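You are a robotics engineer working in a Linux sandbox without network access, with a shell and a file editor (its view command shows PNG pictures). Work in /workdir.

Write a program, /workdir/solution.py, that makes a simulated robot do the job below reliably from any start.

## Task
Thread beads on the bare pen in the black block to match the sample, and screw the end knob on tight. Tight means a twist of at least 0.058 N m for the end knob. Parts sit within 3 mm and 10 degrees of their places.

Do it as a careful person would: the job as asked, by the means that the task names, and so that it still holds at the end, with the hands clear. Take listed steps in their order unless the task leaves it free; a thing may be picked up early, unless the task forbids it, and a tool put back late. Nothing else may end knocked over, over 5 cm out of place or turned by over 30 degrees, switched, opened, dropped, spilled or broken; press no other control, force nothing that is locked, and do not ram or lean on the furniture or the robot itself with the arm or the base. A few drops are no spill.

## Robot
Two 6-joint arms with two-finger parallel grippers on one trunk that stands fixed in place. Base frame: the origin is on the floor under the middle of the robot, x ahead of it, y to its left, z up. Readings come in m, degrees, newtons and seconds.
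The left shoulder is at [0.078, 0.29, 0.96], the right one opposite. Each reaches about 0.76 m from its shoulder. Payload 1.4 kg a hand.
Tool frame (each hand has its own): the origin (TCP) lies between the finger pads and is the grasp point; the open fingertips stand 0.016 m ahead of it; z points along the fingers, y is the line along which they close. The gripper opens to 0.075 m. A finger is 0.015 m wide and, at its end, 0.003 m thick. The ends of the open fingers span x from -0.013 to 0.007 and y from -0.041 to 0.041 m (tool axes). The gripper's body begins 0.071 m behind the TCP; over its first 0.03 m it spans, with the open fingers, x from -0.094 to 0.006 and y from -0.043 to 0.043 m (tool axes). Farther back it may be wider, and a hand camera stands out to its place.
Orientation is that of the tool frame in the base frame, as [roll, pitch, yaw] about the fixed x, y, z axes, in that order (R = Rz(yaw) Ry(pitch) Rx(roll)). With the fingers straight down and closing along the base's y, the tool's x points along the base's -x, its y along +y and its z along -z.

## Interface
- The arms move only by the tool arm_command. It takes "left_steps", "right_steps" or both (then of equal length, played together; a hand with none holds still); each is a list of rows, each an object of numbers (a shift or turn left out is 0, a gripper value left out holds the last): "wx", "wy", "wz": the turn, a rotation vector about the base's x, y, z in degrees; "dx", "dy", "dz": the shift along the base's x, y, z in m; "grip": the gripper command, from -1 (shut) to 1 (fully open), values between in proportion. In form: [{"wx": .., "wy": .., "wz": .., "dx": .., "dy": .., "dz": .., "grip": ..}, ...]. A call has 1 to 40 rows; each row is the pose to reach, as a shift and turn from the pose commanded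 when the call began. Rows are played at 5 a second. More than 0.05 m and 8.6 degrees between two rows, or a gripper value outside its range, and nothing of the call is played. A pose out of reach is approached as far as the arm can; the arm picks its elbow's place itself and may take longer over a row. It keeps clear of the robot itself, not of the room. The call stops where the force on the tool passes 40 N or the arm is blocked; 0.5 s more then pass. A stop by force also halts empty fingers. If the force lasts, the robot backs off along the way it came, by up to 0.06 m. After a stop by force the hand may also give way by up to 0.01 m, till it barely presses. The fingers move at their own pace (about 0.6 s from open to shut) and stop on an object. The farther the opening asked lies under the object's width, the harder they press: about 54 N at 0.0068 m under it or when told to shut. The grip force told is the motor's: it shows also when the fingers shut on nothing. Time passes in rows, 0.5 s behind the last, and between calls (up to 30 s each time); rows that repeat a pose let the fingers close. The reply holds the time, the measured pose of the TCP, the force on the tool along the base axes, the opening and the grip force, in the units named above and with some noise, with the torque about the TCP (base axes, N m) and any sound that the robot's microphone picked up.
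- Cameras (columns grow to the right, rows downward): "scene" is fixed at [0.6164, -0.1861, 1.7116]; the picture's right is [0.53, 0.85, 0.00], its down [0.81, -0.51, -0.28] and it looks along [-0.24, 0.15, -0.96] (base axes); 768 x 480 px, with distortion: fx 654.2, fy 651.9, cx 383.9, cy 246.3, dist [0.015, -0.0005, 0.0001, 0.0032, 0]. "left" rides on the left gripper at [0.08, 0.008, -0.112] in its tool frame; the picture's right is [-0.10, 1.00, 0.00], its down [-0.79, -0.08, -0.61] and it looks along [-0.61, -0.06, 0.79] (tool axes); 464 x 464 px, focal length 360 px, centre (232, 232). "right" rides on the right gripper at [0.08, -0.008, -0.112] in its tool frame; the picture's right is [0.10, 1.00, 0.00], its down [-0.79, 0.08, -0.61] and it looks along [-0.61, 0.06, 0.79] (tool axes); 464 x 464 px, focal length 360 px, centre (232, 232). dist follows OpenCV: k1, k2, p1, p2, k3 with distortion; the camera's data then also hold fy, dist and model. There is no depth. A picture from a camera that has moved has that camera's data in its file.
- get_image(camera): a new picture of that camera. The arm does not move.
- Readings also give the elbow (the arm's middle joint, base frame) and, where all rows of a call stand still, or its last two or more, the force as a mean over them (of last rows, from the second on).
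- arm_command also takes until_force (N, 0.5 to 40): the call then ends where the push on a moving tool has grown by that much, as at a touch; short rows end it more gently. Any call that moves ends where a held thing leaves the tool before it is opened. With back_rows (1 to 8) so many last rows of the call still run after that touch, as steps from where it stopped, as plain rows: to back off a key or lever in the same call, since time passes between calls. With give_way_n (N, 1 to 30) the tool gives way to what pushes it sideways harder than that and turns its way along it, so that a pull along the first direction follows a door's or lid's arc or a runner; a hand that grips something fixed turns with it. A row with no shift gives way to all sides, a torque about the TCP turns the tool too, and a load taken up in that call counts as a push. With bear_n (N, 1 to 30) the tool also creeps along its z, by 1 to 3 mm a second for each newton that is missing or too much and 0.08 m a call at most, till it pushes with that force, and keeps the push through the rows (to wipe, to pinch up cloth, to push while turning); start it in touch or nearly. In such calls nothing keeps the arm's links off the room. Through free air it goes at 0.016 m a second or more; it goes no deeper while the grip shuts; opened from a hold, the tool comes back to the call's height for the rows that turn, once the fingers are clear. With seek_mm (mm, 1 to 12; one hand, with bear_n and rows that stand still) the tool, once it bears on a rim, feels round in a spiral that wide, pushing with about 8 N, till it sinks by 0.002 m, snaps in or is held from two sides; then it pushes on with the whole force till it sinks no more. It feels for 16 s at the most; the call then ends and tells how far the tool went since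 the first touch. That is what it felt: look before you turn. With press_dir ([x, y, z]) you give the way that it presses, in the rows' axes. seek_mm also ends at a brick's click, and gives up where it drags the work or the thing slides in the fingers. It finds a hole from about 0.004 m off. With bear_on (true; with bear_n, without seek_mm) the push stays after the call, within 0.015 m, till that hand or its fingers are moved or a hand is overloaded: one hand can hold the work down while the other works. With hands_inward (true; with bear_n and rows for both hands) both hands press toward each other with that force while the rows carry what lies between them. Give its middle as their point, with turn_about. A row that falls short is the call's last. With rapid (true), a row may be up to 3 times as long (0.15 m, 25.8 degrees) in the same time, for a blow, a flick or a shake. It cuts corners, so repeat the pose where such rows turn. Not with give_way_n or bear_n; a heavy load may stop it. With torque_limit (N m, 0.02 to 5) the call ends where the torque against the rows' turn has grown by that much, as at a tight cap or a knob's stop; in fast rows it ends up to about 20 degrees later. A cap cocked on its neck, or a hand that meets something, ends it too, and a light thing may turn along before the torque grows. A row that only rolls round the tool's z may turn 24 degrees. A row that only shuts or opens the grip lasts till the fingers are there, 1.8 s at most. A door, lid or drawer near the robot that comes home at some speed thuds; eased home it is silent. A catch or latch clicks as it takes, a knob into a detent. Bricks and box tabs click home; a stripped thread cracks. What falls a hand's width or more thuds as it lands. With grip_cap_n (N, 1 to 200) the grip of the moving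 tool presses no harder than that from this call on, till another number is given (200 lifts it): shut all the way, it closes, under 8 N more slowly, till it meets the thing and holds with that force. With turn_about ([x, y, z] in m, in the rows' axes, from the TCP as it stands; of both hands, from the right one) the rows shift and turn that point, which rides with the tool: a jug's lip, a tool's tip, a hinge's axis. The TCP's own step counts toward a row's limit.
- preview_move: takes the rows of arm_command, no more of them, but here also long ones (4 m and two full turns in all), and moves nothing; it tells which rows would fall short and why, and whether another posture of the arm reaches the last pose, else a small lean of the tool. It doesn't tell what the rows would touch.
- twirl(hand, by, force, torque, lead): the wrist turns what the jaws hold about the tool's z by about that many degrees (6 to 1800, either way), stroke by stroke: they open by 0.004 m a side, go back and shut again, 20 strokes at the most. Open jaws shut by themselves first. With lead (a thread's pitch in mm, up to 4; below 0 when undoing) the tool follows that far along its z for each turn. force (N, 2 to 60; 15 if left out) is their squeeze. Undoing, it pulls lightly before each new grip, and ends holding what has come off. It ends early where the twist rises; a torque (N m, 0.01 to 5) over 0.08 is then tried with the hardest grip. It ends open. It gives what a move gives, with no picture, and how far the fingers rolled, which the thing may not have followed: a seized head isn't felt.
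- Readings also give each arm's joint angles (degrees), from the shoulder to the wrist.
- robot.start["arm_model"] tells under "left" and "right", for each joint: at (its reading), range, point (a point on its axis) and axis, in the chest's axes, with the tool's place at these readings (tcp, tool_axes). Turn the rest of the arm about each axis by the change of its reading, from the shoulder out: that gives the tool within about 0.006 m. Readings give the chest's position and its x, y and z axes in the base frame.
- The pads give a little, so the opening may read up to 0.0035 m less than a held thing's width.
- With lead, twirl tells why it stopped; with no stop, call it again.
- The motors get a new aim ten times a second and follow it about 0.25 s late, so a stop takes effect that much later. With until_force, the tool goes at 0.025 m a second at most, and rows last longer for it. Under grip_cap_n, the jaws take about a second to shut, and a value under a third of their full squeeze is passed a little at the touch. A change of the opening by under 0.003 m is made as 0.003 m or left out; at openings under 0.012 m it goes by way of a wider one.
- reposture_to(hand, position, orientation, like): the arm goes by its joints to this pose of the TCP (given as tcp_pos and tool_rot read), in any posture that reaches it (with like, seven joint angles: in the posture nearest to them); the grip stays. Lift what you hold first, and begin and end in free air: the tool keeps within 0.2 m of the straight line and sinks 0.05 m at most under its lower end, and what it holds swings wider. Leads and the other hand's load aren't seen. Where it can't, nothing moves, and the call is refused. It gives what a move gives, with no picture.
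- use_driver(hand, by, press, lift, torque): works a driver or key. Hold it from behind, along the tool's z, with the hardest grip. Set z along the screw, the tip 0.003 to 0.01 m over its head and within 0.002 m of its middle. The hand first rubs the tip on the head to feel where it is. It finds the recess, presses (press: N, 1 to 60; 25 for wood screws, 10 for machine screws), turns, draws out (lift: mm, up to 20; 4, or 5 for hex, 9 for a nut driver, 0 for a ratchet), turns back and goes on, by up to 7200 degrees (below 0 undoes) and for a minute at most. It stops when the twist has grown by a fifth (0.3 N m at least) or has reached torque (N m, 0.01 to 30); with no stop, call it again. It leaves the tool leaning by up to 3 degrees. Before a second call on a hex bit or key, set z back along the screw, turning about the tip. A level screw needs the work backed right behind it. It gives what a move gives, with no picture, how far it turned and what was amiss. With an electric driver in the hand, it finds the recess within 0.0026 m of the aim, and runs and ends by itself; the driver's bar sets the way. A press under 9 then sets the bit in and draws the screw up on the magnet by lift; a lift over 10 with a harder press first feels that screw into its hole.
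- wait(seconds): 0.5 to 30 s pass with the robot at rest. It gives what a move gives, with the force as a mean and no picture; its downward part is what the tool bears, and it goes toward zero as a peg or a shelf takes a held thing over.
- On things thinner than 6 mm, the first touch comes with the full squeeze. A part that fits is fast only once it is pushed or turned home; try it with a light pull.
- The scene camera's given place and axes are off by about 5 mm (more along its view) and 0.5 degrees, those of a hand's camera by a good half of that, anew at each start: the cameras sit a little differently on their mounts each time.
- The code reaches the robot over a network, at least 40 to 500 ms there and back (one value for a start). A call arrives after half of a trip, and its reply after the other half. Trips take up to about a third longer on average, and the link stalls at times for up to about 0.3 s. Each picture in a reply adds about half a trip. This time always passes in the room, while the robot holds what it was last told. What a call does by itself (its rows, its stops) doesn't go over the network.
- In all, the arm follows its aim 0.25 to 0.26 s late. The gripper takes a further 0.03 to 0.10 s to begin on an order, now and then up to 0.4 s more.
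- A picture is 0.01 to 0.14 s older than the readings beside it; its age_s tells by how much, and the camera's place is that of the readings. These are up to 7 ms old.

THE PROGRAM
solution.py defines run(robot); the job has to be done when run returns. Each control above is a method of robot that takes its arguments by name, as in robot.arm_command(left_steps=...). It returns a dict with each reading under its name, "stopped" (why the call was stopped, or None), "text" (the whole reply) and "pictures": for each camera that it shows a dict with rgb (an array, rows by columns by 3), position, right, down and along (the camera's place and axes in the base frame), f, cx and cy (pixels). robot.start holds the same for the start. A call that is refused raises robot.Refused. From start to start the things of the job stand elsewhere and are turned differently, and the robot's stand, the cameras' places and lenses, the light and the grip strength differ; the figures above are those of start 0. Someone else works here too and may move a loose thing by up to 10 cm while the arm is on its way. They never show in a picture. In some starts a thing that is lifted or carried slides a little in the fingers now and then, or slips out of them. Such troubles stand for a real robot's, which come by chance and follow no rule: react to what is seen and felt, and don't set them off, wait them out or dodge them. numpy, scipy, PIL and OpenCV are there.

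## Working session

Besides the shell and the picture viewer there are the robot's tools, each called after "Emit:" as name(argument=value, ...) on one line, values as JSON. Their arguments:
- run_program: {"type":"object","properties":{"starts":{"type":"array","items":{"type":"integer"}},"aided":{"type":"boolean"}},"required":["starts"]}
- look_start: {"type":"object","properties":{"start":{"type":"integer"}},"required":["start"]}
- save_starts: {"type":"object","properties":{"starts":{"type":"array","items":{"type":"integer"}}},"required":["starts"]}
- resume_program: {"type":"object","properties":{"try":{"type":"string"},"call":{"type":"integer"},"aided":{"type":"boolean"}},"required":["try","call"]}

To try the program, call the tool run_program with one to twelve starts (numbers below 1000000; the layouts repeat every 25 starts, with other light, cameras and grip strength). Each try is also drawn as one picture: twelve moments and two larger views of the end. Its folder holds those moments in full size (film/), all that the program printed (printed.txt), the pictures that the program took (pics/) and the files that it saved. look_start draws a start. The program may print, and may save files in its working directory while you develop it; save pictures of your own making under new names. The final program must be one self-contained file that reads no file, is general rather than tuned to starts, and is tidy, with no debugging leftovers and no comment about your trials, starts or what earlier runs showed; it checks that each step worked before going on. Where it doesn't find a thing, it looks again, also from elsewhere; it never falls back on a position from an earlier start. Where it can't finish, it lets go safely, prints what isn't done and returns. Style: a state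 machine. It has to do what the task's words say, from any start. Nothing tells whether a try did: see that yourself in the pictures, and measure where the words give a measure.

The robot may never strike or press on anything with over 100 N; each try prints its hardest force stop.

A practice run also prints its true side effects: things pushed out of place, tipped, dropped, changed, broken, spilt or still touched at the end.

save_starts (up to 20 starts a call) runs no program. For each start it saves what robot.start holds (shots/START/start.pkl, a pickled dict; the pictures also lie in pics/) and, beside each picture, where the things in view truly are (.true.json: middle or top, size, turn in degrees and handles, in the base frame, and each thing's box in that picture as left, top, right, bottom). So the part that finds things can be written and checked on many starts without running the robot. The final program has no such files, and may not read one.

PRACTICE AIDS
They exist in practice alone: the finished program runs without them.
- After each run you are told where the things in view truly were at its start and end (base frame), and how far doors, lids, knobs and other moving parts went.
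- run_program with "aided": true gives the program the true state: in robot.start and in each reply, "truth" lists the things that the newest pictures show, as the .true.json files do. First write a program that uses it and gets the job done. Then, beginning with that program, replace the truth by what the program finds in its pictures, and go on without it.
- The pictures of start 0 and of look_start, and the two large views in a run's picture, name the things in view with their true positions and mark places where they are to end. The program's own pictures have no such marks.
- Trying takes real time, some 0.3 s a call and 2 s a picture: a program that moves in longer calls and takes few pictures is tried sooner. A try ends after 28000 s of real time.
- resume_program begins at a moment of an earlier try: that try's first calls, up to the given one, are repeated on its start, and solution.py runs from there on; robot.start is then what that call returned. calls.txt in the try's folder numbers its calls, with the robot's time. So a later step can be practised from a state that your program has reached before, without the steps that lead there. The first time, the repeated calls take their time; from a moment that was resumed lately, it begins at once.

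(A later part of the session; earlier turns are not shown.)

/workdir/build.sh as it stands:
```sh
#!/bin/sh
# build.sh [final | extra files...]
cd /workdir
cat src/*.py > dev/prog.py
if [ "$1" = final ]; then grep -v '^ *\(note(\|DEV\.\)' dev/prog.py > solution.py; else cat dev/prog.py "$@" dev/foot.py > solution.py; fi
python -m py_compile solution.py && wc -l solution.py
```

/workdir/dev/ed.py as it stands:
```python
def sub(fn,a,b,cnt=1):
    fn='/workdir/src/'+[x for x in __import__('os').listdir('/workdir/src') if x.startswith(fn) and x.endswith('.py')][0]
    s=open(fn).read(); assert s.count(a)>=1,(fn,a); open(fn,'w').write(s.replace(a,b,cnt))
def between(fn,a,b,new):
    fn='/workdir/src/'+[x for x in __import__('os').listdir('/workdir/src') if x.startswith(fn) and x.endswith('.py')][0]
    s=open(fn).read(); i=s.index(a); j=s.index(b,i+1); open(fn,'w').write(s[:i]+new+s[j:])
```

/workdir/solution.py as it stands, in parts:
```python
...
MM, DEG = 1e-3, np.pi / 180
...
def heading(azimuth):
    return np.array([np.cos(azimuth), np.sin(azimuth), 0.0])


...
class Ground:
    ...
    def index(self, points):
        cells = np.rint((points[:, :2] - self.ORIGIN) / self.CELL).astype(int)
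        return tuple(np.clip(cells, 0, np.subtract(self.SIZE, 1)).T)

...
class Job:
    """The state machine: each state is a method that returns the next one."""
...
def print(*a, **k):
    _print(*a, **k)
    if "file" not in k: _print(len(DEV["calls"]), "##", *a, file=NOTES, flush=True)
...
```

```bash
cd /workdir/runs; grep -c "held thing left" */printed.txt | grep -v ':0' | tr '\n' ' '; echo; for f in 05[3-9]*/printed.txt 06*/printed.txt; do n=$(grep -E '^[a-z_]+: ' $f | grep -v '^sample\|^done\|^not done' | sed -E 's/ the / /g' | cut -c1-45 | uniq -c | sed 's/^ *//' | tr '\n' ';'); [ -n "$n" ] && echo "$(dirname $f) $n"; done | cut -c1-260
```

```text
016_start13/printed.txt:1 039_start135/printed.txt:2 043_start135/printed.txt:6 043_start140/printed.txt:14 043_start149/printed.txt:8 043_start210/printed.txt:14 048_start310/printed.txt:2 048_start335/printed.txt:2 
053_start600 1 align: teal did not go onto rod;
053_start602 1 pick: white is no longer where it was;1 align: part does not line up with rod;
053_start603 1 align: top bead is not in its place;
053_start604 1 pick: fingers do not hold gold;
053_start607 1 pick: purple is no longer where it was;1 align: part does not line up with rod;1 align: white did not go onto rod;1 align: knob did not go onto rod;
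053_start610 1 pick: gold is no longer where it was;
053_start611 1 pick: gold is no longer where it was;1 align: part does not line up with rod;
054_start612 1 align: gold did not go onto rod;1 pick: white is no longer where it was;2 choose: no white is in view;1 pick: teal is no longer where it was;
054_start613 1 verify: pen does not look like sample;
054_start617 1 pick: purple is no longer where it was;1 pick: fingers do not get to part;
054_start618 1 pick: purple is no longer where it was;
054_start622 1 align: knob did not go onto rod;9 recover: it found no way there; nothing moved;2 finish: it found no way there; nothing moved;
054_start623 1 align: gold did not go onto rod;1 pick: fingers do not hold white;
055_start622 1 clock: 790.7;1 left_tcp_pos: [0.4464, -0.0, 0.9327];1 left_tool_rot: [178.7, 41.6, 125.3];1 left_contact_force: [-0.4, -0.3, -2.8];1 left_ft_torque: [0.0, 0.03, -0.03];1 left_gripper_width: 0.0126;1 left_grasp_force: 49.9;1 left_elbow: [0.1599, 
057_start601 1 align: gold did not go onto rod;1 align: left arm stopped: fake stop;
057_start615 1 align: gold did not go onto rod;1 align: right arm stopped: fake stop;1 pick: pink is no longer where it was;1 align: knob did not go onto rod;1 align: right arm stopped: fake stop;
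057_start619 1 align: gold did not go onto rod;1 align: right arm stopped: fake stop;1 pick: knob is no longer where it was;2 choose: no knob is in view;1 align: knob did not go onto rod;1 align: left arm stopped: fake stop;
057_start622 1 align: gold did not go onto rod;1 align: right arm stopped: fake stop;1 align: knob did not go onto rod;1 align: left arm stopped: fake stop;
058_start610 1 choose: faked loss;1 pick: a place is out of right arm's reach;2 choose: faked loss;
058_start612 2 choose: faked loss;1 lower: right arm stopped: it fell short;1 choose: faked loss;
058_start619 3 choose: faked loss;
058_start623 1 choose: faked loss;1 align: gold did not go onto rod;2 choose: faked loss;
059_start701 1 align: part does not line up with rod;
059_start706 1 pick: purple is no longer where it was;
059_start707 1 pick: fingers do not hold gold;
059_start722 1 align: part does not line up with rod;
059_start724 1 pick: gold is no longer where it was;
059_start747 1 align: gold did not go onto rod;
060_start712 1 pick: teal is no longer where it was;
060_start717 1 pick: fingers do not get to part;
060_start720 2 align: top bead is not in its place;1 align: part does not line up with rod;
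061_start603 1 pick: purple is no longer where it was;1 align: part does not line up with rod;
061_start722 1 pick: pink is no longer where it was;
062_start123456 1 pick: pink is no longer where it was;
062_start31337 4 align: white did not go onto rod;
062_start5010 1 pick: a place is out of right arm's reach;1 pick: gold is no longer where it was;3 pick: a place is out of right arm's reach;
062_start5012 1 pick: fingers do not hold gold;3 align: white did not go onto rod;
062_start5017 1 pick: fingers do not get to part;
062_start5020 1 pick: fingers do not hold purple;
062_start723 1 confirm: gold bead is not on pen;2 align: part does not line up with rod;
062_start77777 1 pick: fingers do not hold gold;
062_start999998 2 align: purple did not go onto rod;
063_start31337 3 align: white did not go onto rod;
063_start5012 3 align: white did not go onto rod;
063_start999998 1 align: purple did not go onto rod;
```

```bash
cd /workdir/runs; cat 062_start723/printed.txt; echo; cat 054_start613/printed.txt; cd /workdir; ./build.sh final; diff solution.py dev/solution_final_candidate2.py; awk 'length>120' solution.py | wc -l
```

```text
sample: gold, purple, white, pink, teal, gold, knob
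confirm: the gold bead is not on the pen
the gold is on the rod
align: the part does not line up with the rod
the purple is on the rod
the white is on the rod
align: the part does not line up with the rod
the pink is on the rod
the teal is on the rod
the gold is on the rod
the knob is on the rod
the knob's twist is 0.024 N m
the knob's twist is 0.041 N m
the knob's twist is 0.060 N m
the knob's twist is 0.044 N m
the knob's twist is 0.070 N m
the knob's twist is 0.088 N m
done: the beads match the sample and the knob is tight

sample: gold, purple, white, pink, teal, gold, knob
the gold is on the rod
the purple is on the rod
the white is on the rod
the pink is on the rod
the teal is on the rod
the gold is on the rod
the knob is on the rod
the knob's twist is 0.019 N m
the knob's twist is 0.026 N m
the knob's twist is 0.049 N m
the knob's twist is 0.052 N m
the knob's twist is 0.069 N m
the knob's twist is 0.077 N m
the knob's twist is 0.059 N m
the knob's twist is 0.090 N m
verify: the pen does not look like the sample
done: the beads match the sample and the knob is tight
1682 solution.py
998,1001c998,1000
<     def bare(self, place):
<         """Whether the green was seen all round a place, and well inside its outline, which takes in the table's side."""
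<         ring = np.array([heading(angle) for angle in np.arange(12) * np.pi / 6])
<         return self.free[0][self.index(place + 25 * MM * ring)].all() and self.top[self.index(place + 55 * MM * ring)].all()
---
>     def bare(self, place, radius):
>         """Whether the table's green was seen all round a place."""
>         return self.free[0][self.index(place + radius * np.array([heading(angle) for angle in range(6)]))].all()
1623c1622
<             if all(norm(place - thing.place) > 0.05 for thing in self.things) and self.ground.bare(place):
---
>             if all(norm(place - thing.place) > 0.05 for thing in self.things) and self.ground.bare(place, 0.025):
2
```

```bash
cd /workdir/dev; python - <<'EOF'
from ed import *
sub('f','''        """Whether the green was seen all round a place, and well inside its outline, which takes in the table's side."""
        ring = np.array([heading(angle) for angle in np.arange(12) * np.pi / 6])
        return self.free[0][self.index(place + 25 * MM * ring)].all() and self.top[self.index(place + 55 * MM * ring)].all()
''','''        """Whether there is green all round a place, well inside its outline, which includes the table's side."""
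        ring = np.array([heading(angle) for angle in np.arange(12) * np.pi / 6])
        near, far = [self.index(place + radius * ring) for radius in (25 * MM, 55 * MM)]
        return self.free[0][near].all() and self.top[far].all()
''')
EOF
cd ..; ./build.sh final; awk 'length>120' solution.py | wc -l; cp solution.py dev/solution_final_candidate3.py; cat dev/x_three.py
cat > dev/x_putdown.py <<'EOF'


_pick = Job.pick
def _forced(self):
    state = _pick(self)
    if not getattr(self, "forced", set()) >= {self.done} and self.done in (0, 1, 2):
        self.forced = getattr(self, "forced", set()) | {self.done}
        print("forced set-down")
        return self.set_down
    return state
_forced.__name__ = "pick"
Job.pick = _forced
EOF
./build.sh dev/x_three.py dev/x_putdown.py
```

```text
1683 solution.py
0

_advance = Job.advance
def advance(s):
    state = _advance(s)
    return s.finish if s.done >= 3 else state
Job.advance = advance
1756 solution.py
```

Emit:
run_program(starts=[5012,903,908,915,916,924], aided=true)

```text
start 5012: the program ran to its end; ended at 594 s after 214 calls; force stops 0; side effects: none; picture: runs/064_start5012/film.png
truly, at the start (base frame, m): gold spacer bead middle [0.221, -0.375, 0.744], turned -118.0 degrees; purple round bead middle [0.299, -0.249, 0.747], turned -26.0 degrees; white faceted bead middle [0.357, -0.409, 0.755], turned -130.0 degrees; pink melon bead middle [0.497, -0.348, 0.748], turned 24.0 degrees; teal round bead middle [0.352, -0.289, 0.747], turned 77.0 degrees; gold spacer bead middle [0.536, -0.061, 0.744], turned -76.0 degrees; end knob middle [0.355, -0.19, 0.748], turned 61.0 degrees; blue faceted bead middle [0.343, -0.371, 0.755], turned -135.0 degrees; pin board middle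 [0.325, -0.353, 0.747], turned -135.0 degrees; bare pen middle [0.439, -0.284, 0.822], turned -135.0 degrees; pen block middle [0.439, -0.284, 0.764], turned -135.0 degrees; pin board middle [0.508, -0.169, 0.747], turned -135.0 degrees; yellow round bead middle [0.564, -0.224, 0.757], turned -135.0 degrees
truly, at the end (base frame, m): gold spacer bead middle [0.221, -0.375, 0.744], turned -118.0 degrees; purple round bead middle [0.437, -0.284, 0.835], turned -26.0 degrees; white faceted bead middle [0.437, -0.284, 0.847], turned -39.0 degrees; pink melon bead middle [0.497, -0.348, 0.748], turned 24.0 degrees; teal round bead middle [0.352, -0.289, 0.747], turned 77.0 degrees; gold spacer bead middle [0.438, -0.284, 0.824], turned -50.0 degrees; end knob middle [0.355, -0.19, 0.748], turned 61.0 degrees
sample: gold, purple, white, pink, teal, gold, knob
forced set-down
the gold is on the rod
forced set-down
the purple is on the rod
forced set-down
the white is on the rod
not done: threading the pink, threading the teal, threading the gold, threading the knob, tightening the knob, the check against the sample
calls 214 views 60 real 230 cpu 25 rss 295 (-1, -1) (-1, -1)

start 903: the program ran to its end; ended at 609 s after 238 calls; force stops 0; side effects: none; picture: runs/064_start903/film.png
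truly, at the start (base frame, m): gold spacer bead middle [0.586, -0.136, 0.744], turned -146.0 degrees; purple round bead middle [0.538, 0.203, 0.747], turned 83.0 degrees; white faceted bead middle [0.439, -0.036, 0.745], turned 118.0 degrees; pink melon bead middle [0.443, 0.07, 0.748], turned 35.0 degrees; teal round bead middle [0.41, 0.029, 0.747], turned 28.0 degrees; gold spacer bead middle [0.489, -0.034, 0.744], turned 12.0 degrees; end knob middle [0.525, 0.027, 0.748], turned -166.0 degrees; pin board middle [0.416, 0.19, 0.747], turned -45.0 degrees; bare pen middle [0.531, 0.121, 0.822], turned -45.0 degrees; yellow round bead middle [0.472, 0.245, 0.757], turned -45.0 degrees; pen block middle [0.531, 0.121, 0.764], turned -45.0 degrees; sample stand middle [0.475, 0.35, 0.823], turned -49.0 degrees; sliding lid middle [0.215, 0.373, 0.749], turned 45.0 degrees; pin board middle [0.6, 0.006, 0.747], turned -45.0 degrees; blue faceted bead middle [0.619, 0.025, 0.755], turned -45.0 degrees
truly, at the end (base frame, m): gold spacer bead middle [0.586, -0.136, 0.744], turned -146.0 degrees; purple round bead middle [0.529, 0.121, 0.835], turned 44.0 degrees; white faceted bead middle [0.529, 0.121, 0.847], turned 120.0 degrees; pink melon bead middle [0.443, 0.07, 0.748], turned 35.0 degrees; teal round bead middle [0.41, 0.029, 0.747], turned 28.0 degrees; gold spacer bead middle [0.529, 0.121, 0.824], turned -1.0 degrees; end knob middle [0.525, 0.027, 0.748], turned -166.0 degrees
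sample: gold, purple, white, pink, teal, gold, knob
forced set-down
the gold is on the rod
forced set-down
the purple is on the rod
forced set-down
the white is on the rod
not done: threading the pink, threading the teal, threading the gold, threading the knob, tightening the knob, the check against the sample
calls 238 views 66 real 238 cpu 27 rss 297 (-1, -1) (-1, -1)

start 908: the program ran to its end; ended at 730 s after 250 calls; force stops 0; side effects: none; picture: runs/064_start908/film.png
truly, at the start (base frame, m): gold spacer bead middle [0.33, -0.266, 0.744], turned -60.0 degrees; purple round bead middle [0.361, -0.303, 0.747], turned 173.0 degrees; white faceted bead middle [0.262, -0.255, 0.745], turned -122.0 degrees; pink melon bead middle [0.336, -0.146, 0.748], turned 110.0 degrees; teal round bead middle [0.2, -0.429, 0.747], turned 66.0 degrees; gold spacer bead middle [0.412, -0.032, 0.744], turned -76.0 degrees; end knob middle [0.286, -0.177, 0.748], turned -48.0 degrees; pin board middle [0.325, -0.353, 0.747], turned -135.0 degrees; blue faceted bead middle [0.343, -0.371, 0.755], turned -135.0 degrees; bare pen middle [0.439, -0.284, 0.822], turned -135.0 degrees; pen block middle [0.439, -0.284, 0.764], turned -135.0 degrees; pin board middle [0.508, -0.169, 0.747], turned -135.0 degrees; yellow round bead middle [0.564, -0.224, 0.757], turned -135.0 degrees
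truly, at the end (base frame, m): gold spacer bead middle [0.33, -0.266, 0.744], turned -60.0 degrees; purple round bead middle [0.437, -0.284, 0.835], turned -140.0 degrees; white faceted bead middle [0.436, -0.283, 0.847], turned 8.0 degrees; pink melon bead middle [0.336, -0.146, 0.748], turned 110.0 degrees; teal round bead middle [0.2, -0.429, 0.747], turned 66.0 degrees; gold spacer bead middle [0.437, -0.283, 0.824], turned -31.0 degrees; end knob middle [0.286, -0.177, 0.748], turned -48.0 degrees
sample: gold, purple, white, pink, teal, gold, knob
forced set-down
the gold is on the rod
pick: the fingers do not hold the purple
forced set-down
the purple is on the rod
forced set-down
the white is on the rod
not done: threading the pink, threading the teal, threading the gold, threading the knob, tightening the knob, the check against the sample
calls 250 views 72 real 279 cpu 31 rss 297 (-1, -1) (-1, -1)

start 915: the program ran to its end; ended at 632 s after 210 calls; force stops 0; side effects: none; picture: runs/064_start915/film.png
truly, at the start (base frame, m): gold spacer bead middle [0.222, -0.398, 0.744], turned 16.0 degrees; purple round bead middle [0.551, -0.291, 0.747], turned -154.0 degrees; white faceted bead middle [0.307, -0.207, 0.745], turned 103.0 degrees; pink melon bead middle [0.371, -0.24, 0.748], turned -25.0 degrees; teal round bead middle [0.386, -0.329, 0.747], turned -18.0 degrees; gold spacer bead middle [0.474, -0.375, 0.744], turned 161.0 degrees; end knob middle [0.513, -0.044, 0.748], turned 65.0 degrees; blue faceted bead middle [0.343, -0.371, 0.755], turned -135.0 degrees; pin board middle [0.325, -0.353, 0.747], turned -135.0 degrees; bare pen middle [0.439, -0.284, 0.822], turned -135.0 degrees; pen block middle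 [0.439, -0.284, 0.764], turned -135.0 degrees; pin board middle [0.508, -0.169, 0.747], turned -135.0 degrees; yellow round bead middle [0.564, -0.224, 0.757], turned -135.0 degrees
truly, at the end (base frame, m): gold spacer bead middle [0.222, -0.398, 0.744], turned 16.0 degrees; purple round bead middle [0.437, -0.284, 0.835], turned -102.0 degrees; white faceted bead middle [0.437, -0.284, 0.847], turned 134.0 degrees; pink melon bead middle [0.371, -0.24, 0.748], turned -25.0 degrees; teal round bead middle [0.386, -0.329, 0.747], turned -18.0 degrees; gold spacer bead middle [0.437, -0.283, 0.824], turned -139.0 degrees; end knob middle [0.513, -0.044, 0.748], turned 65.0 degrees
sample: gold, purple, white, pink, teal, gold, knob
forced set-down
the gold is on the rod
forced set-down
the purple is on the rod
forced set-down
the white is on the rod
not done: threading the pink, threading the teal, threading the gold, threading the knob, tightening the knob, the check against the sample
calls 210 views 58 real 230 cpu 24 rss 293 (-1, -1) (-1, -1)

start 916: the program ran to its end; ended at 787 s after 264 calls; force stops 0; side effects: none; picture: runs/064_start916/film.png
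truly, at the start (base frame, m): gold spacer bead middle [0.341, -0.453, 0.744], turned 149.0 degrees; purple round bead middle [0.388, -0.083, 0.747], turned 160.0 degrees; white faceted bead middle [0.262, -0.203, 0.745], turned 21.0 degrees; pink melon bead middle [0.53, -0.315, 0.748], turned 20.0 degrees; teal round bead middle [0.474, -0.371, 0.747], turned 17.0 degrees; gold spacer bead middle [0.56, -0.061, 0.744], turned -46.0 degrees; end knob middle [0.378, -0.177, 0.748], turned -179.0 degrees; pin board middle [0.325, -0.353, 0.747], turned -135.0 degrees; blue faceted bead middle [0.343, -0.371, 0.755], turned -135.0 degrees; bare pen middle [0.439, -0.284, 0.822], turned -135.0 degrees; pen block middle [0.439, -0.284, 0.764], turned -135.0 degrees; pin board middle [0.508, -0.169, 0.747], turned -135.0 degrees; yellow round bead middle [0.564, -0.224, 0.757], turned -135.0 degrees
truly, at the end (base frame, m): gold spacer bead middle [0.437, -0.284, 0.824], turned -98.0 degrees; purple round bead middle [0.437, -0.284, 0.835], turned -143.0 degrees; white faceted bead middle [0.437, -0.284, 0.847], turned 17.0 degrees; pink melon bead middle [0.53, -0.315, 0.748], turned 20.0 degrees; gold spacer bead middle [0.519, -0.043, 0.744], turned -35.0 degrees; end knob middle [0.378, -0.177, 0.748], turned -179.0 degrees
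sample: gold, purple, white, pink, teal, gold, knob
forced set-down
pick: the fingers do not hold the gold
the gold is on the rod
forced set-down
the purple is on the rod
forced set-down
the white is on the rod
not done: threading the pink, threading the teal, threading the gold, threading the knob, tightening the knob, the check against the sample
calls 264 views 74 real 302 cpu 31 rss 295 (-1, -1) (-1, -1)

start 924: the program ran to its end; ended at 659 s after 218 calls; force stops 0; side effects: none; picture: runs/064_start924/film.png
truly, at the start (base frame, m): gold spacer bead middle [0.362, -0.092, 0.744], turned 177.0 degrees; purple round bead middle [0.365, -0.307, 0.747], turned 129.0 degrees; white faceted bead middle [0.41, -0.448, 0.745], turned 149.0 degrees; pink melon bead middle [0.228, -0.21, 0.748], turned 70.0 degrees; teal round bead middle [0.292, -0.173, 0.747], turned 64.0 degrees; gold spacer bead middle [0.361, -0.163, 0.744], turned -169.0 degrees; end knob middle [0.402, -0.198, 0.748], turned 53.0 degrees; blue faceted bead middle [0.343, -0.371, 0.755], turned -135.0 degrees; pin board middle [0.324, -0.353, 0.747], turned -135.0 degrees; bare pen middle [0.439, -0.284, 0.822], turned -135.0 degrees; pen block middle [0.439, -0.284, 0.764], turned -135.0 degrees; pin board middle [0.508, -0.169, 0.747], turned -135.0 degrees; yellow round bead middle [0.564, -0.224, 0.757], turned -135.0 degrees
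truly, at the end (base frame, m): gold spacer bead middle [0.362, -0.092, 0.744], turned 177.0 degrees; purple round bead middle [0.437, -0.283, 0.835], turned -162.0 degrees; white faceted bead middle [0.436, -0.284, 0.847], turned -86.0 degrees; pink melon bead middle [0.228, -0.21, 0.748], turned 70.0 degrees; teal round bead middle [0.292, -0.173, 0.747], turned 64.0 degrees; gold spacer bead middle [0.437, -0.283, 0.824], turned -131.0 degrees; end knob middle [0.402, -0.198, 0.748], turned 53.0 degrees
sample: gold, purple, white, pink, teal, gold, knob
forced set-down
the gold is on the rod
forced set-down
the purple is on the rod
forced set-down
the white is on the rod
not done: threading the pink, threading the teal, threading the gold, threading the knob, tightening the knob, the check against the sample
calls 218 views 60 real 246 cpu 26 rss 294 (-1, -1) (-1, -1)
```

```bash
cd /workdir; for r in 064_start908 064_start916; do echo == $r; grep -n -B16 "do not hold" runs/$r/notes.txt | cut -c1-140; done
```

```text
== 064_start908
33-103    38 part [-1.6 -0.5  2. ] [ 0.9  0.3 -0.7] 1.00 0.94
34-103    38 rod -0.6 0.086
35-103    37 rod 0.2 0.120
36-103   miss 0.32 [-0.   0.4  4. ]
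37-104   sunk [ -1.4   0.9 -11.7]
38-108   seated 39 gold [-1.8 -0.6 -1. ] 0.50
39-108 ## the gold is on the rod
40-108   chose [ 366.1 -306.   747. ] right 0.0 35.0 37.8 room 12.3
41-112   sight 40 purple [ 366.6 -305.9  747. ] 1.00 0.11 [0.1 0.8]
42-113     land [0.8 0.2 0.3] [0.6 0.2 0. ]
43-114     land [-0.9 -0.1 -0.8] [-0.3 -0.1  0. ]
44-115     touch 0.81 741.2 [0.0, 0.4, 1.5]
45-116     touch 0.21 740.3 [-1.9, 0.1, 7.2]
46-117   sight 41 purple [ 371.4 -307.5  747.3] 0.12 2.70 [-4.5  4.5]
47-118     land [-0.2  1.2  0.6] [-0.6  1.2  0. ]
48-119     land [ 0.7 -0.4 -0.2] [ 0.8 -0.4  0. ]
49:121 ## pick: the fingers do not hold the purple
== 064_start916
7-68     touch 0.44 740.3 [-5.2, -1.2, 2.7]
8-69     touch 0.03 739.5 [-4.7, -1.0, 5.0]
9-70   sight 29 gold [553.6 -65.9 743.5] 1.00 1.14 [ 2.  -3.2]
10-71     land [-0.5 -0.1 -2.1] [0.2 0.2 0. ]
11-72     land [-0.7 -0.6 -1. ] [-0.3 -0.4  0. ]
12-73     land [ 0.8  0.  -0.6] [1.1 0.1 0. ]
13-76 ## forced set-down
14-80   chose [445.9  -2.5 744. ] right 10.000000000000002 35.0 34.800000000000004 room 49.2
15-82   sight 30 gold [445.2  -1.6 744. ] 1.00 0.24 [2.5 0.6]
16-83     land [-0.5  0.1 -0.7] [-0.3  0.3  0. ]
17-84     land [-0.6 -0.3 -0.2] [-0.5 -0.3  0. ]
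18-85     touch 0.54 740.6 [-4.1, -3.9, 3.6]
19-86     touch 0.03 740.1 [-2.5, -2.0, 4.1]
20-87   sight 31 gold [442.9 -10.7 744.1] 0.00 2.78 [-10. -10.]
21-88     land [-0.8 -0.9 -1.7] [-0.2 -0.5  0. ]
22-89     land [1.  0.3 0.5] [0.8 0.2 0. ]
23:91 ## pick: the fingers do not hold the gold
```

```bash
cd /workdir; ./build.sh final; cmp solution.py dev/solution_final_candidate3.py && echo same; grep -n "note(\|DEV\|open(\|pickle" solution.py; python -m pyflakes solution.py 2>&1 | head
```

```text
1683 solution.py
same
python3.13: No module named pyflakes
```

Emit:
run_program(starts=[2012,2010,2017,2020,2022,2003,2008,2015,2016,2024,2001,2006])

```text
start 2012: the program ran to its end; ended at 2476 s after 897 calls; force stops 0; side effects: none; picture: runs/065_start2012/film.png
truly, at the start (base frame, m): gold spacer bead middle [0.221, -0.375, 0.744], turned -118.0 degrees; purple round bead middle [0.299, -0.249, 0.747], turned -26.0 degrees; white faceted bead middle [0.357, -0.409, 0.755], turned -130.0 degrees; pink melon bead middle [0.497, -0.348, 0.748], turned 24.0 degrees; teal round bead middle [0.352, -0.289, 0.747], turned 77.0 degrees; end knob middle [0.355, -0.19, 0.748], turned 61.0 degrees; blue faceted bead middle [0.343, -0.371, 0.755], turned -135.0 degrees; pin board middle [0.325, -0.353, 0.747], turned -135.0 degrees; bare pen middle [0.439, -0.284, 0.822], turned -135.0 degrees; pen block middle [0.439, -0.284, 0.764], turned -135.0 degrees; yellow round bead middle [0.564, -0.224, 0.757], turned -135.0 degrees; pin board middle [0.508, -0.169, 0.747], turned -135.0 degrees
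truly, at the end (base frame, m): gold spacer bead middle [0.444, -0.283, 0.887], turned -48.0 degrees; purple round bead middle [0.443, -0.283, 0.835], turned -26.0 degrees; white faceted bead middle [0.443, -0.283, 0.847], turned -49.0 degrees; pink melon bead middle [0.444, -0.283, 0.86], turned 89.0 degrees; teal round bead middle [0.444, -0.283, 0.876], turned 102.0 degrees; gold spacer bead middle [0.443, -0.283, 0.824], turned -49.0 degrees; end knob middle [0.444, -0.283, 0.898], turned -16.0 degrees
sample: gold, purple, white, pink, teal, gold, knob
the gold is on the rod
the purple is on the rod
the white is on the rod
the pink is on the rod
the teal is on the rod
the gold is on the rod
the knob is on the rod
the knob's twist is 0.027 N m
the knob's twist is 0.032 N m
the knob's twist is 0.078 N m
the knob's twist is 0.063 N m
the knob's twist is 0.087 N m
done: the beads match the sample and the knob is tight

start 2010: the program ran to its end; ended at 2491 s after 1074 calls; force stops 0; side effects: none; picture: runs/065_start2010/film.png
truly, at the start (base frame, m): gold spacer bead middle [0.734, -0.038, 0.744], turned -95.0 degrees; purple round bead middle [0.38, 0.067, 0.747], turned 104.0 degrees; white faceted bead middle [0.482, 0.04, 0.745], turned -123.0 degrees; pink melon bead middle [0.469, -0.022, 0.748], turned -44.0 degrees; teal round bead middle [0.371, -0.079, 0.747], turned 6.0 degrees; gold spacer bead middle [0.661, 0.0, 0.744], turned -124.0 degrees; end knob middle [0.416, -0.056, 0.748], turned -157.0 degrees; pin board middle [0.529, -0.12, 0.747], turned -90.0 degrees; blue faceted bead middle [0.555, -0.12, 0.755], turned -90.0 degrees; bare pen middle [0.561, 0.01, 0.822], turned -90.0 degrees; pin board middle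 [0.529, 0.14, 0.747], turned -90.0 degrees; pen block middle [0.561, 0.01, 0.764], turned -90.0 degrees; yellow round bead middle [0.607, 0.14, 0.757], turned -90.0 degrees
truly, at the end (base frame, m): gold spacer bead middle [0.562, 0.009, 0.887], turned -56.0 degrees; purple round bead middle [0.562, 0.009, 0.835], turned 71.0 degrees; white faceted bead middle [0.562, 0.009, 0.847], turned -112.0 degrees; pink melon bead middle [0.563, 0.009, 0.86], turned -80.0 degrees; teal round bead middle [0.562, 0.009, 0.876], turned -21.0 degrees; gold spacer bead middle [0.562, 0.009, 0.824], turned -92.0 degrees; end knob middle [0.562, 0.01, 0.898], turned 60.0 degrees
sample: gold, purple, white, pink, teal, gold, knob
the gold is on the rod
the purple is on the rod
pick: the fingers do not hold the white
the white is on the rod
the pink is on the rod
the teal is on the rod
the gold is on the rod
the knob is on the rod
the knob's twist is 0.029 N m
the knob's twist is 0.051 N m
the knob's twist is 0.056 N m
the knob's twist is 0.066 N m
the knob's twist is 0.072 N m
the knob's twist is 0.077 N m
done: the beads match the sample and the knob is tight

start 2017: the program ran to its end; ended at 2326 s after 1014 calls; force stops 0; side effects: none; picture: runs/065_start2017/film.png
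truly, at the start (base frame, m): gold spacer bead middle [0.494, 0.131, 0.744], turned -143.0 degrees; purple round bead middle [0.62, 0.134, 0.747], turned -54.0 degrees; white faceted bead middle [0.448, 0.077, 0.745], turned -22.0 degrees; pink melon bead middle [0.469, 0.273, 0.748], turned 37.0 degrees; teal round bead middle [0.522, -0.098, 0.747], turned 75.0 degrees; gold spacer bead middle [0.645, 0.054, 0.744], turned 49.0 degrees; end knob middle [0.491, -0.191, 0.748], turned -168.0 degrees; pin board middle [0.529, 0.19, 0.747], turned -90.0 degrees; bare pen middle [0.561, 0.06, 0.822], turned -90.0 degrees; pen block middle [0.561, 0.06, 0.764], turned -90.0 degrees; pin board middle [0.547, -0.06, 0.747], turned -93.0 degrees; blue faceted bead middle [0.573, -0.061, 0.755], turned -93.0 degrees; yellow round bead middle [0.607, 0.19, 0.757], turned -90.0 degrees
truly, at the end (base frame, m): gold spacer bead middle [0.565, 0.06, 0.824], turned 143.0 degrees; purple round bead middle [0.565, 0.059, 0.835], turned -63.0 degrees; white faceted bead middle [0.565, 0.059, 0.847], turned -65.0 degrees; pink melon bead middle [0.565, 0.059, 0.86], turned -38.0 degrees; teal round bead middle [0.565, 0.059, 0.876], turned 28.0 degrees; gold spacer bead middle [0.565, 0.059, 0.887], turned 25.0 degrees; end knob middle [0.565, 0.059, 0.898], turned 156.0 degrees
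sample: gold, purple, white, pink, teal, gold, knob
the gold is on the rod
the purple is on the rod
the white is on the rod
the pink is on the rod
the teal is on the rod
the gold is on the rod
align: the part does not line up with the rod
the knob is on the rod
the knob's twist is -0.008 N m
the knob's twist is 0.019 N m
the knob's twist is 0.038 N m
the knob's twist is 0.046 N m
the knob's twist is 0.047 N m
the knob's twist is 0.058 N m
the knob's twist is 0.063 N m
the knob's twist is 0.076 N m
the knob's twist is 0.091 N m
done: the beads match the sample and the knob is tight

start 2020: the program ran to its end; ended at 2167 s after 897 calls; force stops 0; side effects: none; picture: runs/065_start2020/film.png
truly, at the start (base frame, m): gold spacer bead middle [0.431, -0.081, 0.754], turned -118.0 degrees; purple round bead middle [0.281, 0.049, 0.747], turned 118.0 degrees; white faceted bead middle [0.404, -0.017, 0.745], turned 146.0 degrees; pink melon bead middle [0.285, -0.046, 0.748], turned -10.0 degrees; teal round bead middle [0.327, -0.165, 0.747], turned 99.0 degrees; gold spacer bead middle [0.389, 0.052, 0.744], turned 127.0 degrees; end knob middle [0.534, 0.085, 0.748], turned 165.0 degrees; sliding lid middle [0.416, 0.462, 0.749], turned 0.0 degrees; bare pen middle [0.461, 0.06, 0.822], turned -90.0 degrees; sample stand middle [0.431, 0.29, 0.823], turned -59.0 degrees; pin board middle [0.508, -0.116, 0.747], turned -107.0 degrees; blue faceted bead middle [0.532, -0.124, 0.755], turned -107.0 degrees; pen block middle [0.461, 0.06, 0.764], turned -90.0 degrees; wooden bead case middle [0.476, 0.68, 0.761], turned -90.0 degrees; pin board middle [0.429, 0.19, 0.747], turned -90.0 degrees; yellow round bead middle [0.507, 0.19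, 0.757], turned -90.0 degrees
truly, at the end (base frame, m): gold spacer bead middle [0.463, 0.059, 0.824], turned -130.0 degrees; purple round bead middle [0.463, 0.059, 0.835], turned 126.0 degrees; white faceted bead middle [0.463, 0.059, 0.847], turned 131.0 degrees; pink melon bead middle [0.463, 0.059, 0.86], turned -14.0 degrees; teal round bead middle [0.463, 0.059, 0.876], turned 97.0 degrees; gold spacer bead middle [0.463, 0.059, 0.887], turned 100.0 degrees; end knob middle [0.463, 0.06, 0.898], turned 42.0 degrees
sample: gold, purple, white, pink, teal, gold, knob
the gold is on the rod
the purple is on the rod
the white is on the rod
the pink is on the rod
the teal is on the rod
the gold is on the rod
the knob is on the rod
the knob's twist is 0.040 N m
the knob's twist is 0.049 N m
the knob's twist is 0.053 N m
the knob's twist is 0.059 N m
the knob's twist is 0.067 N m
the knob's twist is 0.076 N m
the knob's twist is 0.069 N m
done: the beads match the sample and the knob is tight

start 2022: the program ran to its end; ended at 2180 s after 896 calls; force stops 0; side effects: none; picture: runs/065_start2022/film.png
truly, at the start (base frame, m): gold spacer bead middle [0.324, -0.051, 0.744], turned -6.0 degrees; purple round bead middle [0.335, -0.206, 0.747], turned 160.0 degrees; white faceted bead middle [0.63, -0.024, 0.745], turned -167.0 degrees; pink melon bead middle [0.448, 0.083, 0.748], turned 177.0 degrees; teal round bead middle [0.613, -0.201, 0.747], turned 67.0 degrees; gold spacer bead middle [0.323, -0.001, 0.744], turned -48.0 degrees; end knob middle [0.272, -0.188, 0.748], turned -120.0 degrees; bare pen middle [0.461, 0.01, 0.822], turned -90.0 degrees; pin board middle [0.429, -0.12, 0.747], turned -90.0 degrees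; blue faceted bead middle [0.455, -0.12, 0.755], turned -90.0 degrees; pen block middle [0.461, 0.01, 0.764], turned -90.0 degrees; pin board middle [0.429, 0.14, 0.747], turned -90.0 degrees; yellow round bead middle [0.507, 0.14, 0.757], turned -90.0 degrees; sample stand middle [0.531, 0.244, 0.823], turned -85.0 degrees
truly, at the end (base frame, m): gold spacer bead middle [0.462, 0.008, 0.887], turned -11.0 degrees; purple round bead middle [0.462, 0.009, 0.835], turned 165.0 degrees; white faceted bead middle [0.462, 0.009, 0.847], turned -147.0 degrees; pink melon bead middle [0.462, 0.009, 0.86], turned -173.0 degrees; teal round bead middle [0.462, 0.008, 0.876], turned 100.0 degrees; gold spacer bead middle [0.462, 0.009, 0.824], turned -48.0 degrees; end knob middle [0.462, 0.009, 0.898], turned 127.0 degrees
sample: gold, purple, white, pink, teal, gold, knob
the gold is on the rod
the purple is on the rod
the white is on the rod
the pink is on the rod
the teal is on the rod
the gold is on the rod
the knob is on the rod
the knob's twist is 0.007 N m
the knob's twist is 0.018 N m
the knob's twist is 0.045 N m
the knob's twist is 0.040 N m
the knob's twist is 0.055 N m
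the knob's twist is 0.057 N m
the knob's twist is 0.065 N m
the knob's twist is 0.080 N m
the knob's twist is 0.086 N m
done: the beads match the sample and the knob is tight

start 2003: the program ran to its end; ended at 2189 s after 975 calls; force stops 0; side effects: none; picture: runs/065_start2003/film.png
truly, at the start (base frame, m): gold spacer bead middle [0.586, -0.136, 0.744], turned -146.0 degrees; purple round bead middle [0.538, 0.203, 0.747], turned 83.0 degrees; white faceted bead middle [0.439, -0.036, 0.745], turned 118.0 degrees; pink melon bead middle [0.443, 0.07, 0.748], turned 35.0 degrees; teal round bead middle [0.41, 0.029, 0.747], turned 28.0 degrees; gold spacer bead middle [0.489, -0.034, 0.744], turned 12.0 degrees; end knob middle [0.525, 0.027, 0.748], turned -166.0 degrees; sliding lid middle [0.215, 0.373, 0.749], turned 45.0 degrees; case leaflet middle [0.206, 0.701, 0.889], turned -45.0 degrees; wooden bead case middle [0.103, 0.57, 0.761], turned -45.0 degrees; sample stand middle [0.475, 0.35, 0.823], turned -49.0 degrees; yellow round bead middle [0.472, 0.245, 0.757], turned -45.0 degrees; pin board middle [0.416, 0.19, 0.747], turned -45.0 degrees; bare pen middle [0.531, 0.121, 0.822], turned -45.0 degrees; pin board middle [0.6, 0.006, 0.747], turned -45.0 degrees; pen block middle [0.531, 0.121, 0.764], turned -45.0 degrees
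truly, at the end (base frame, m): gold spacer bead middle [0.532, 0.12, 0.887], turned -127.0 degrees; purple round bead middle [0.532, 0.12, 0.835], turned 34.0 degrees; white faceted bead middle [0.532, 0.12, 0.847], turned 89.0 degrees; pink melon bead middle [0.532, 0.12, 0.86], turned -8.0 degrees; teal round bead middle [0.532, 0.12, 0.876], turned -9.0 degrees; gold spacer bead middle [0.532, 0.12, 0.824], turned -18.0 degrees; end knob middle [0.532, 0.12, 0.898], turned 4.0 degrees
sample: gold, purple, white, pink, teal, gold, knob
the gold is on the rod
the purple is on the rod
the white is on the rod
the pink is on the rod
the teal is on the rod
the gold is on the rod
pick: the fingers do not get to the part
the knob is on the rod
the knob's twist is 0.016 N m
the knob's twist is 0.034 N m
the knob's twist is 0.055 N m
the knob's twist is 0.055 N m
the knob's twist is 0.070 N m
the knob's twist is 0.078 N m
the knob's twist is 0.082 N m
done: the beads match the sample and the knob is tight

start 2008: the program ran to its end; ended at 2197 s after 895 calls; force stops 0; side effects: none; picture: runs/065_start2008/film.png
truly, at the start (base frame, m): gold spacer bead middle [0.33, -0.266, 0.744], turned -60.0 degrees; purple round bead middle [0.361, -0.303, 0.747], turned 173.0 degrees; white faceted bead middle [0.262, -0.255, 0.745], turned -122.0 degrees; pink melon bead middle [0.336, -0.146, 0.748], turned 110.0 degrees; teal round bead middle [0.2, -0.429, 0.747], turned 66.0 degrees; gold spacer bead middle [0.412, -0.032, 0.744], turned -76.0 degrees; end knob middle [0.286, -0.177, 0.748], turned -48.0 degrees; blue faceted bead middle [0.343, -0.371, 0.755], turned -135.0 degrees; pin board middle [0.325, -0.353, 0.747], turned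 -135.0 degrees; bare pen middle [0.439, -0.284, 0.822], turned -135.0 degrees; pen block middle [0.439, -0.284, 0.764], turned -135.0 degrees; pin board middle [0.508, -0.169, 0.747], turned -135.0 degrees; yellow round bead middle [0.564, -0.224, 0.757], turned -135.0 degrees
truly, at the end (base frame, m): gold spacer bead middle [0.445, -0.285, 0.887], turned -45.0 degrees; purple round bead middle [0.444, -0.284, 0.835], turned -122.0 degrees; white faceted bead middle [0.444, -0.285, 0.847], turned 20.0 degrees; pink melon bead middle [0.444, -0.285, 0.86], turned 143.0 degrees; teal round bead middle [0.445, -0.285, 0.876], turned 158.0 degrees; gold spacer bead middle [0.444, -0.284, 0.824], turned -25.0 degrees; end knob middle [0.445, -0.285, 0.898], turned -135.0 degrees
sample: gold, purple, white, pink, teal, gold, knob
pick: the gold is no longer where it was
the gold is on the rod
the purple is on the rod
the white is on the rod
the pink is on the rod
the teal is on the rod
the gold is on the rod
the knob is on the rod
the knob's twist is 0.003 N m
the knob's twist is 0.037 N m
the knob's twist is 0.028 N m
the knob's twist is 0.065 N m
the knob's twist is 0.052 N m
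the knob's twist is 0.080 N m
the knob's twist is 0.085 N m
done: the beads match the sample and the knob is tight

start 2015: the program ran to its end; ended at 2065 s after 828 calls; force stops 0; side effects: none; picture: runs/065_start2015/film.png
truly, at the start (base frame, m): gold spacer bead middle [0.222, -0.398, 0.744], turned 16.0 degrees; purple round bead middle [0.55, -0.292, 0.747], turned -154.0 degrees; white faceted bead middle [0.307, -0.207, 0.745], turned 103.0 degrees; pink melon bead middle [0.371, -0.24, 0.748], turned -25.0 degrees; teal round bead middle [0.386, -0.329, 0.747], turned -18.0 degrees; gold spacer bead middle [0.474, -0.376, 0.744], turned 161.0 degrees; end knob middle [0.513, -0.044, 0.748], turned 65.0 degrees; bare pen middle [0.439, -0.284, 0.822], turned -135.0 degrees; blue faceted bead middle [0.343, -0.371, 0.755], turned -135.0 degrees; pin board middle [0.324, -0.353, 0.747], turned -135.0 degrees; pen block middle [0.439, -0.284, 0.764], turned -135.0 degrees; pin board middle [0.508, -0.169, 0.747], turned -135.0 degrees; yellow round bead middle [0.564, -0.224, 0.757], turned -135.0 degrees
truly, at the end (base frame, m): gold spacer bead middle [0.44, -0.284, 0.887], turned 129.0 degrees; purple round bead middle [0.44, -0.284, 0.835], turned -111.0 degrees; white faceted bead middle [0.44, -0.284, 0.847], turned 112.0 degrees; pink melon bead middle [0.44, -0.284, 0.86], turned 25.0 degrees; teal round bead middle [0.44, -0.284, 0.876], turned 40.0 degrees; gold spacer bead middle [0.44, -0.284, 0.824], turned -144.0 degrees; end knob middle [0.44, -0.284, 0.898], turned -14.0 degrees
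sample: gold, purple, white, pink, teal, gold, knob
the gold is on the rod
the purple is on the rod
the white is on the rod
the pink is on the rod
the teal is on the rod
the gold is on the rod
the knob is on the rod
the knob's twist is 0.004 N m
the knob's twist is 0.018 N m
the knob's twist is 0.050 N m
the knob's twist is 0.059 N m
the knob's twist is 0.069 N m
the knob's twist is 0.096 N m
done: the beads match the sample and the knob is tight

start 2016: the program ran to its end; ended at 2147 s after 918 calls; force stops 0; side effects: none; picture: runs/065_start2016/film.png
truly, at the start (base frame, m): gold spacer bead middle [0.341, -0.453, 0.744], turned 149.0 degrees; purple round bead middle [0.388, -0.083, 0.747], turned 160.0 degrees; white faceted bead middle [0.262, -0.203, 0.745], turned 21.0 degrees; pink melon bead middle [0.53, -0.315, 0.748], turned 20.0 degrees; teal round bead middle [0.474, -0.371, 0.747], turned 17.0 degrees; gold spacer bead middle [0.56, -0.061, 0.744], turned -46.0 degrees; end knob middle [0.378, -0.177, 0.748], turned -179.0 degrees; blue faceted bead middle [0.343, -0.371, 0.755], turned -135.0 degrees; pin board middle [0.325, -0.353, 0.747], turned -135.0 degrees; bare pen middle [0.439, -0.284, 0.822], turned -135.0 degrees; pen block middle [0.439, -0.284, 0.764], turned -135.0 degrees; pin board middle [0.508, -0.169, 0.747], turned -135.0 degrees; yellow round bead middle [0.564, -0.224, 0.757], turned -135.0 degrees
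truly, at the end (base frame, m): gold spacer bead middle [0.441, -0.283, 0.887], turned -114.0 degrees; purple round bead middle [0.441, -0.284, 0.835], turned -172.0 degrees; white faceted bead middle [0.441, -0.284, 0.847], turned 3.0 degrees; pink melon bead middle [0.441, -0.283, 0.86], turned 131.0 degrees; teal round bead middle [0.441, -0.284, 0.876], turned 68.0 degrees; gold spacer bead middle [0.441, -0.284, 0.824], turned -7.0 degrees; end knob middle [0.441, -0.283, 0.898], turned 120.0 degrees
sample: gold, purple, white, pink, teal, gold, knob
the gold is on the rod
the purple is on the rod
choose: no white is in view
the white is on the rod
pick: the pink is no longer where it was
the pink is on the rod
the teal is on the rod
the gold is on the rod
the knob is on the rod
the knob's twist is 0.019 N m
the knob's twist is 0.037 N m
the knob's twist is 0.031 N m
the knob's twist is 0.036 N m
the knob's twist is 0.045 N m
the knob's twist is 0.067 N m
the knob's twist is 0.066 N m
the knob's twist is 0.093 N m
done: the beads match the sample and the knob is tight

start 2024: the program ran to its end; ended at 1157 s after 399 calls; force stops 0; side effects: none; picture: runs/065_start2024/film.png
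truly, at the start (base frame, m): gold spacer bead middle [0.362, -0.092, 0.744], turned 177.0 degrees; purple round bead middle [0.365, -0.306, 0.747], turned 129.0 degrees; white faceted bead middle [0.41, -0.448, 0.745], turned 149.0 degrees; pink melon bead middle [0.228, -0.21, 0.748], turned 70.0 degrees; teal round bead middle [0.293, -0.173, 0.747], turned 64.0 degrees; gold spacer bead middle [0.361, -0.163, 0.744], turned -169.0 degrees; end knob middle [0.402, -0.198, 0.748], turned 53.0 degrees; pin board middle [0.325, -0.353, 0.747], turned -135.0 degrees; blue faceted bead middle [0.343, -0.371, 0.755], turned -135.0 degrees; bare pen middle [0.439, -0.284, 0.822], turned -135.0 degrees; pen block middle [0.439, -0.284, 0.764], turned -135.0 degrees; pin board middle [0.508, -0.169, 0.747], turned -135.0 degrees; yellow round bead middle [0.564, -0.224, 0.757], turned -135.0 degrees
truly, at the end (base frame, m): gold spacer bead middle [0.362, -0.092, 0.744], turned 177.0 degrees; purple round bead middle [0.437, -0.284, 0.835], turned -158.0 degrees; white faceted bead middle [0.437, -0.284, 0.847], turned -85.0 degrees; pink melon bead middle [0.169, -0.277, 0.748], turned 71.0 degrees; teal round bead middle [0.293, -0.173, 0.747], turned 64.0 degrees; end knob middle [0.402, -0.198, 0.748], turned 53.0 degrees
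sample: gold, purple, white, pink, teal, gold, knob
the gold is on the rod
the purple is on the rod
the white is on the rod
pick: the pink is no longer where it was
rake: the pink is out of reach
rake: the pink is out of reach
rake: the pink is out of reach
rake: the pink is out of reach
rake: the pink is out of reach
rake: the pink is out of reach
rake: the pink is out of reach
rake: the pink is out of reach
rake: the pink is out of reach
not done: threading the pink, threading the teal, threading the gold, threading the knob, tightening the knob, the check against the sample

start 2001: the program ran to its end; ended at 2083 s after 913 calls; force stops 0; side effects: none; picture: runs/065_start2001/film.png
truly, at the start (base frame, m): gold spacer bead middle [0.355, 0.029, 0.744], turned 132.0 degrees; purple round bead middle [0.339, -0.129, 0.747], turned -64.0 degrees; white faceted bead middle [0.38, -0.061, 0.745], turned 146.0 degrees; pink melon bead middle [0.601, -0.034, 0.748], turned -105.0 degrees; teal round bead middle [0.446, 0.017, 0.747], turned -159.0 degrees; gold spacer bead middle [0.409, -0.229, 0.744], turned 81.0 degrees; end knob middle [0.678, -0.04, 0.748], turned -51.0 degrees; bare pen middle [0.511, -0.04, 0.822], turned -90.0 degrees; pin board middle [0.479, -0.17, 0.747], turned -90.0 degrees; blue faceted bead middle [0.505, -0.17, 0.755], turned -90.0 degrees; pin board middle [0.479, 0.09, 0.747], turned -90.0 degrees; pen block middle [0.511, -0.04, 0.764], turned -90.0 degrees; yellow round bead middle [0.557, 0.09, 0.757], turned -90.0 degrees; sliding lid middle [0.466, 0.362, 0.749], turned 0.0 degrees; sample stand middle [0.632, 0.181, 0.823], turned -101.0 degrees
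truly, at the end (base frame, m): gold spacer bead middle [0.512, -0.039, 0.824], turned 111.0 degrees; purple round bead middle [0.512, -0.039, 0.835], turned -69.0 degrees; white faceted bead middle [0.512, -0.039, 0.847], turned 132.0 degrees; pink melon bead middle [0.512, -0.039, 0.86], turned -90.0 degrees; teal round bead middle [0.512, -0.039, 0.876], turned 170.0 degrees; gold spacer bead middle [0.512, -0.039, 0.887], turned 115.0 degrees; end knob middle [0.512, -0.039, 0.898], turned -122.0 degrees
sample: gold, purple, white, pink, teal, gold, knob
the gold is on the rod
the purple is on the rod
the white is on the rod
the pink is on the rod
the teal is on the rod
the gold is on the rod
pick: the fingers do not hold the knob
the knob is on the rod
the knob's twist is 0.012 N m
the knob's twist is 0.013 N m
the knob's twist is 0.051 N m
the knob's twist is 0.056 N m
the knob's twist is 0.062 N m
the knob's twist is 0.081 N m
the knob's twist is 0.086 N m
done: the beads match the sample and the knob is tight

start 2006: the program ran to its end; ended at 2357 s after 989 calls; force stops 0; side effects: none; picture: runs/065_start2006/film.png
truly, at the start (base frame, m): gold spacer bead middle [0.436, 0.107, 0.744], turned 61.0 degrees; purple round bead middle [0.338, 0.128, 0.747], turned 28.0 degrees; white faceted bead middle [0.359, 0.07, 0.745], turned 133.0 degrees; pink melon bead middle [0.411, -0.137, 0.748], turned 125.0 degrees; teal round bead middle [0.314, -0.113, 0.747], turned 179.0 degrees; gold spacer bead middle [0.544, -0.015, 0.744], turned -180.0 degrees; end knob middle [0.353, -0.007, 0.748], turned -10.0 degrees; bare pen middle [0.511, 0.06, 0.822], turned -90.0 degrees; pin board middle [0.479, 0.19, 0.747], turned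 -90.0 degrees; pen block middle [0.511, 0.06, 0.764], turned -90.0 degrees; pin board middle [0.479, -0.07, 0.747], turned -90.0 degrees; sample stand middle [0.525, 0.276, 0.823], turned -95.0 degrees; blue faceted bead middle [0.505, -0.07, 0.755], turned -90.0 degrees; yellow round bead middle [0.557, 0.19, 0.757], turned -90.0 degrees; sliding lid middle [0.466, 0.462, 0.749], turned 0.0 degrees
truly, at the end (base frame, m): gold spacer bead middle [0.513, 0.059, 0.824], turned 65.0 degrees; purple round bead middle [0.513, 0.059, 0.835], turned 23.0 degrees; white faceted bead middle [0.513, 0.059, 0.847], turned 130.0 degrees; pink melon bead middle [0.513, 0.059, 0.86], turned 150.0 degrees; teal round bead middle [0.513, 0.059, 0.876], turned 168.0 degrees; gold spacer bead middle [0.513, 0.059, 0.887], turned 140.0 degrees; end knob middle [0.513, 0.059, 0.898], turned -90.0 degrees
sample: gold, purple, white, pink, teal, gold, knob
the gold is on the rod
the purple is on the rod
the white is on the rod
the pink is on the rod
the teal is on the rod
the gold is on the rod
the knob is on the rod
the knob's twist is 0.004 N m
the knob's twist is 0.020 N m
the knob's twist is 0.032 N m
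the knob's twist is 0.042 N m
the knob's twist is 0.059 N m
the knob's twist is 0.073 N m
the knob's twist is 0.056 N m
the knob's twist is 0.051 N m
the knob's twist is 0.069 N m
the knob's twist is 0.079 N m
done: the beads match the sample and the knob is tight
```

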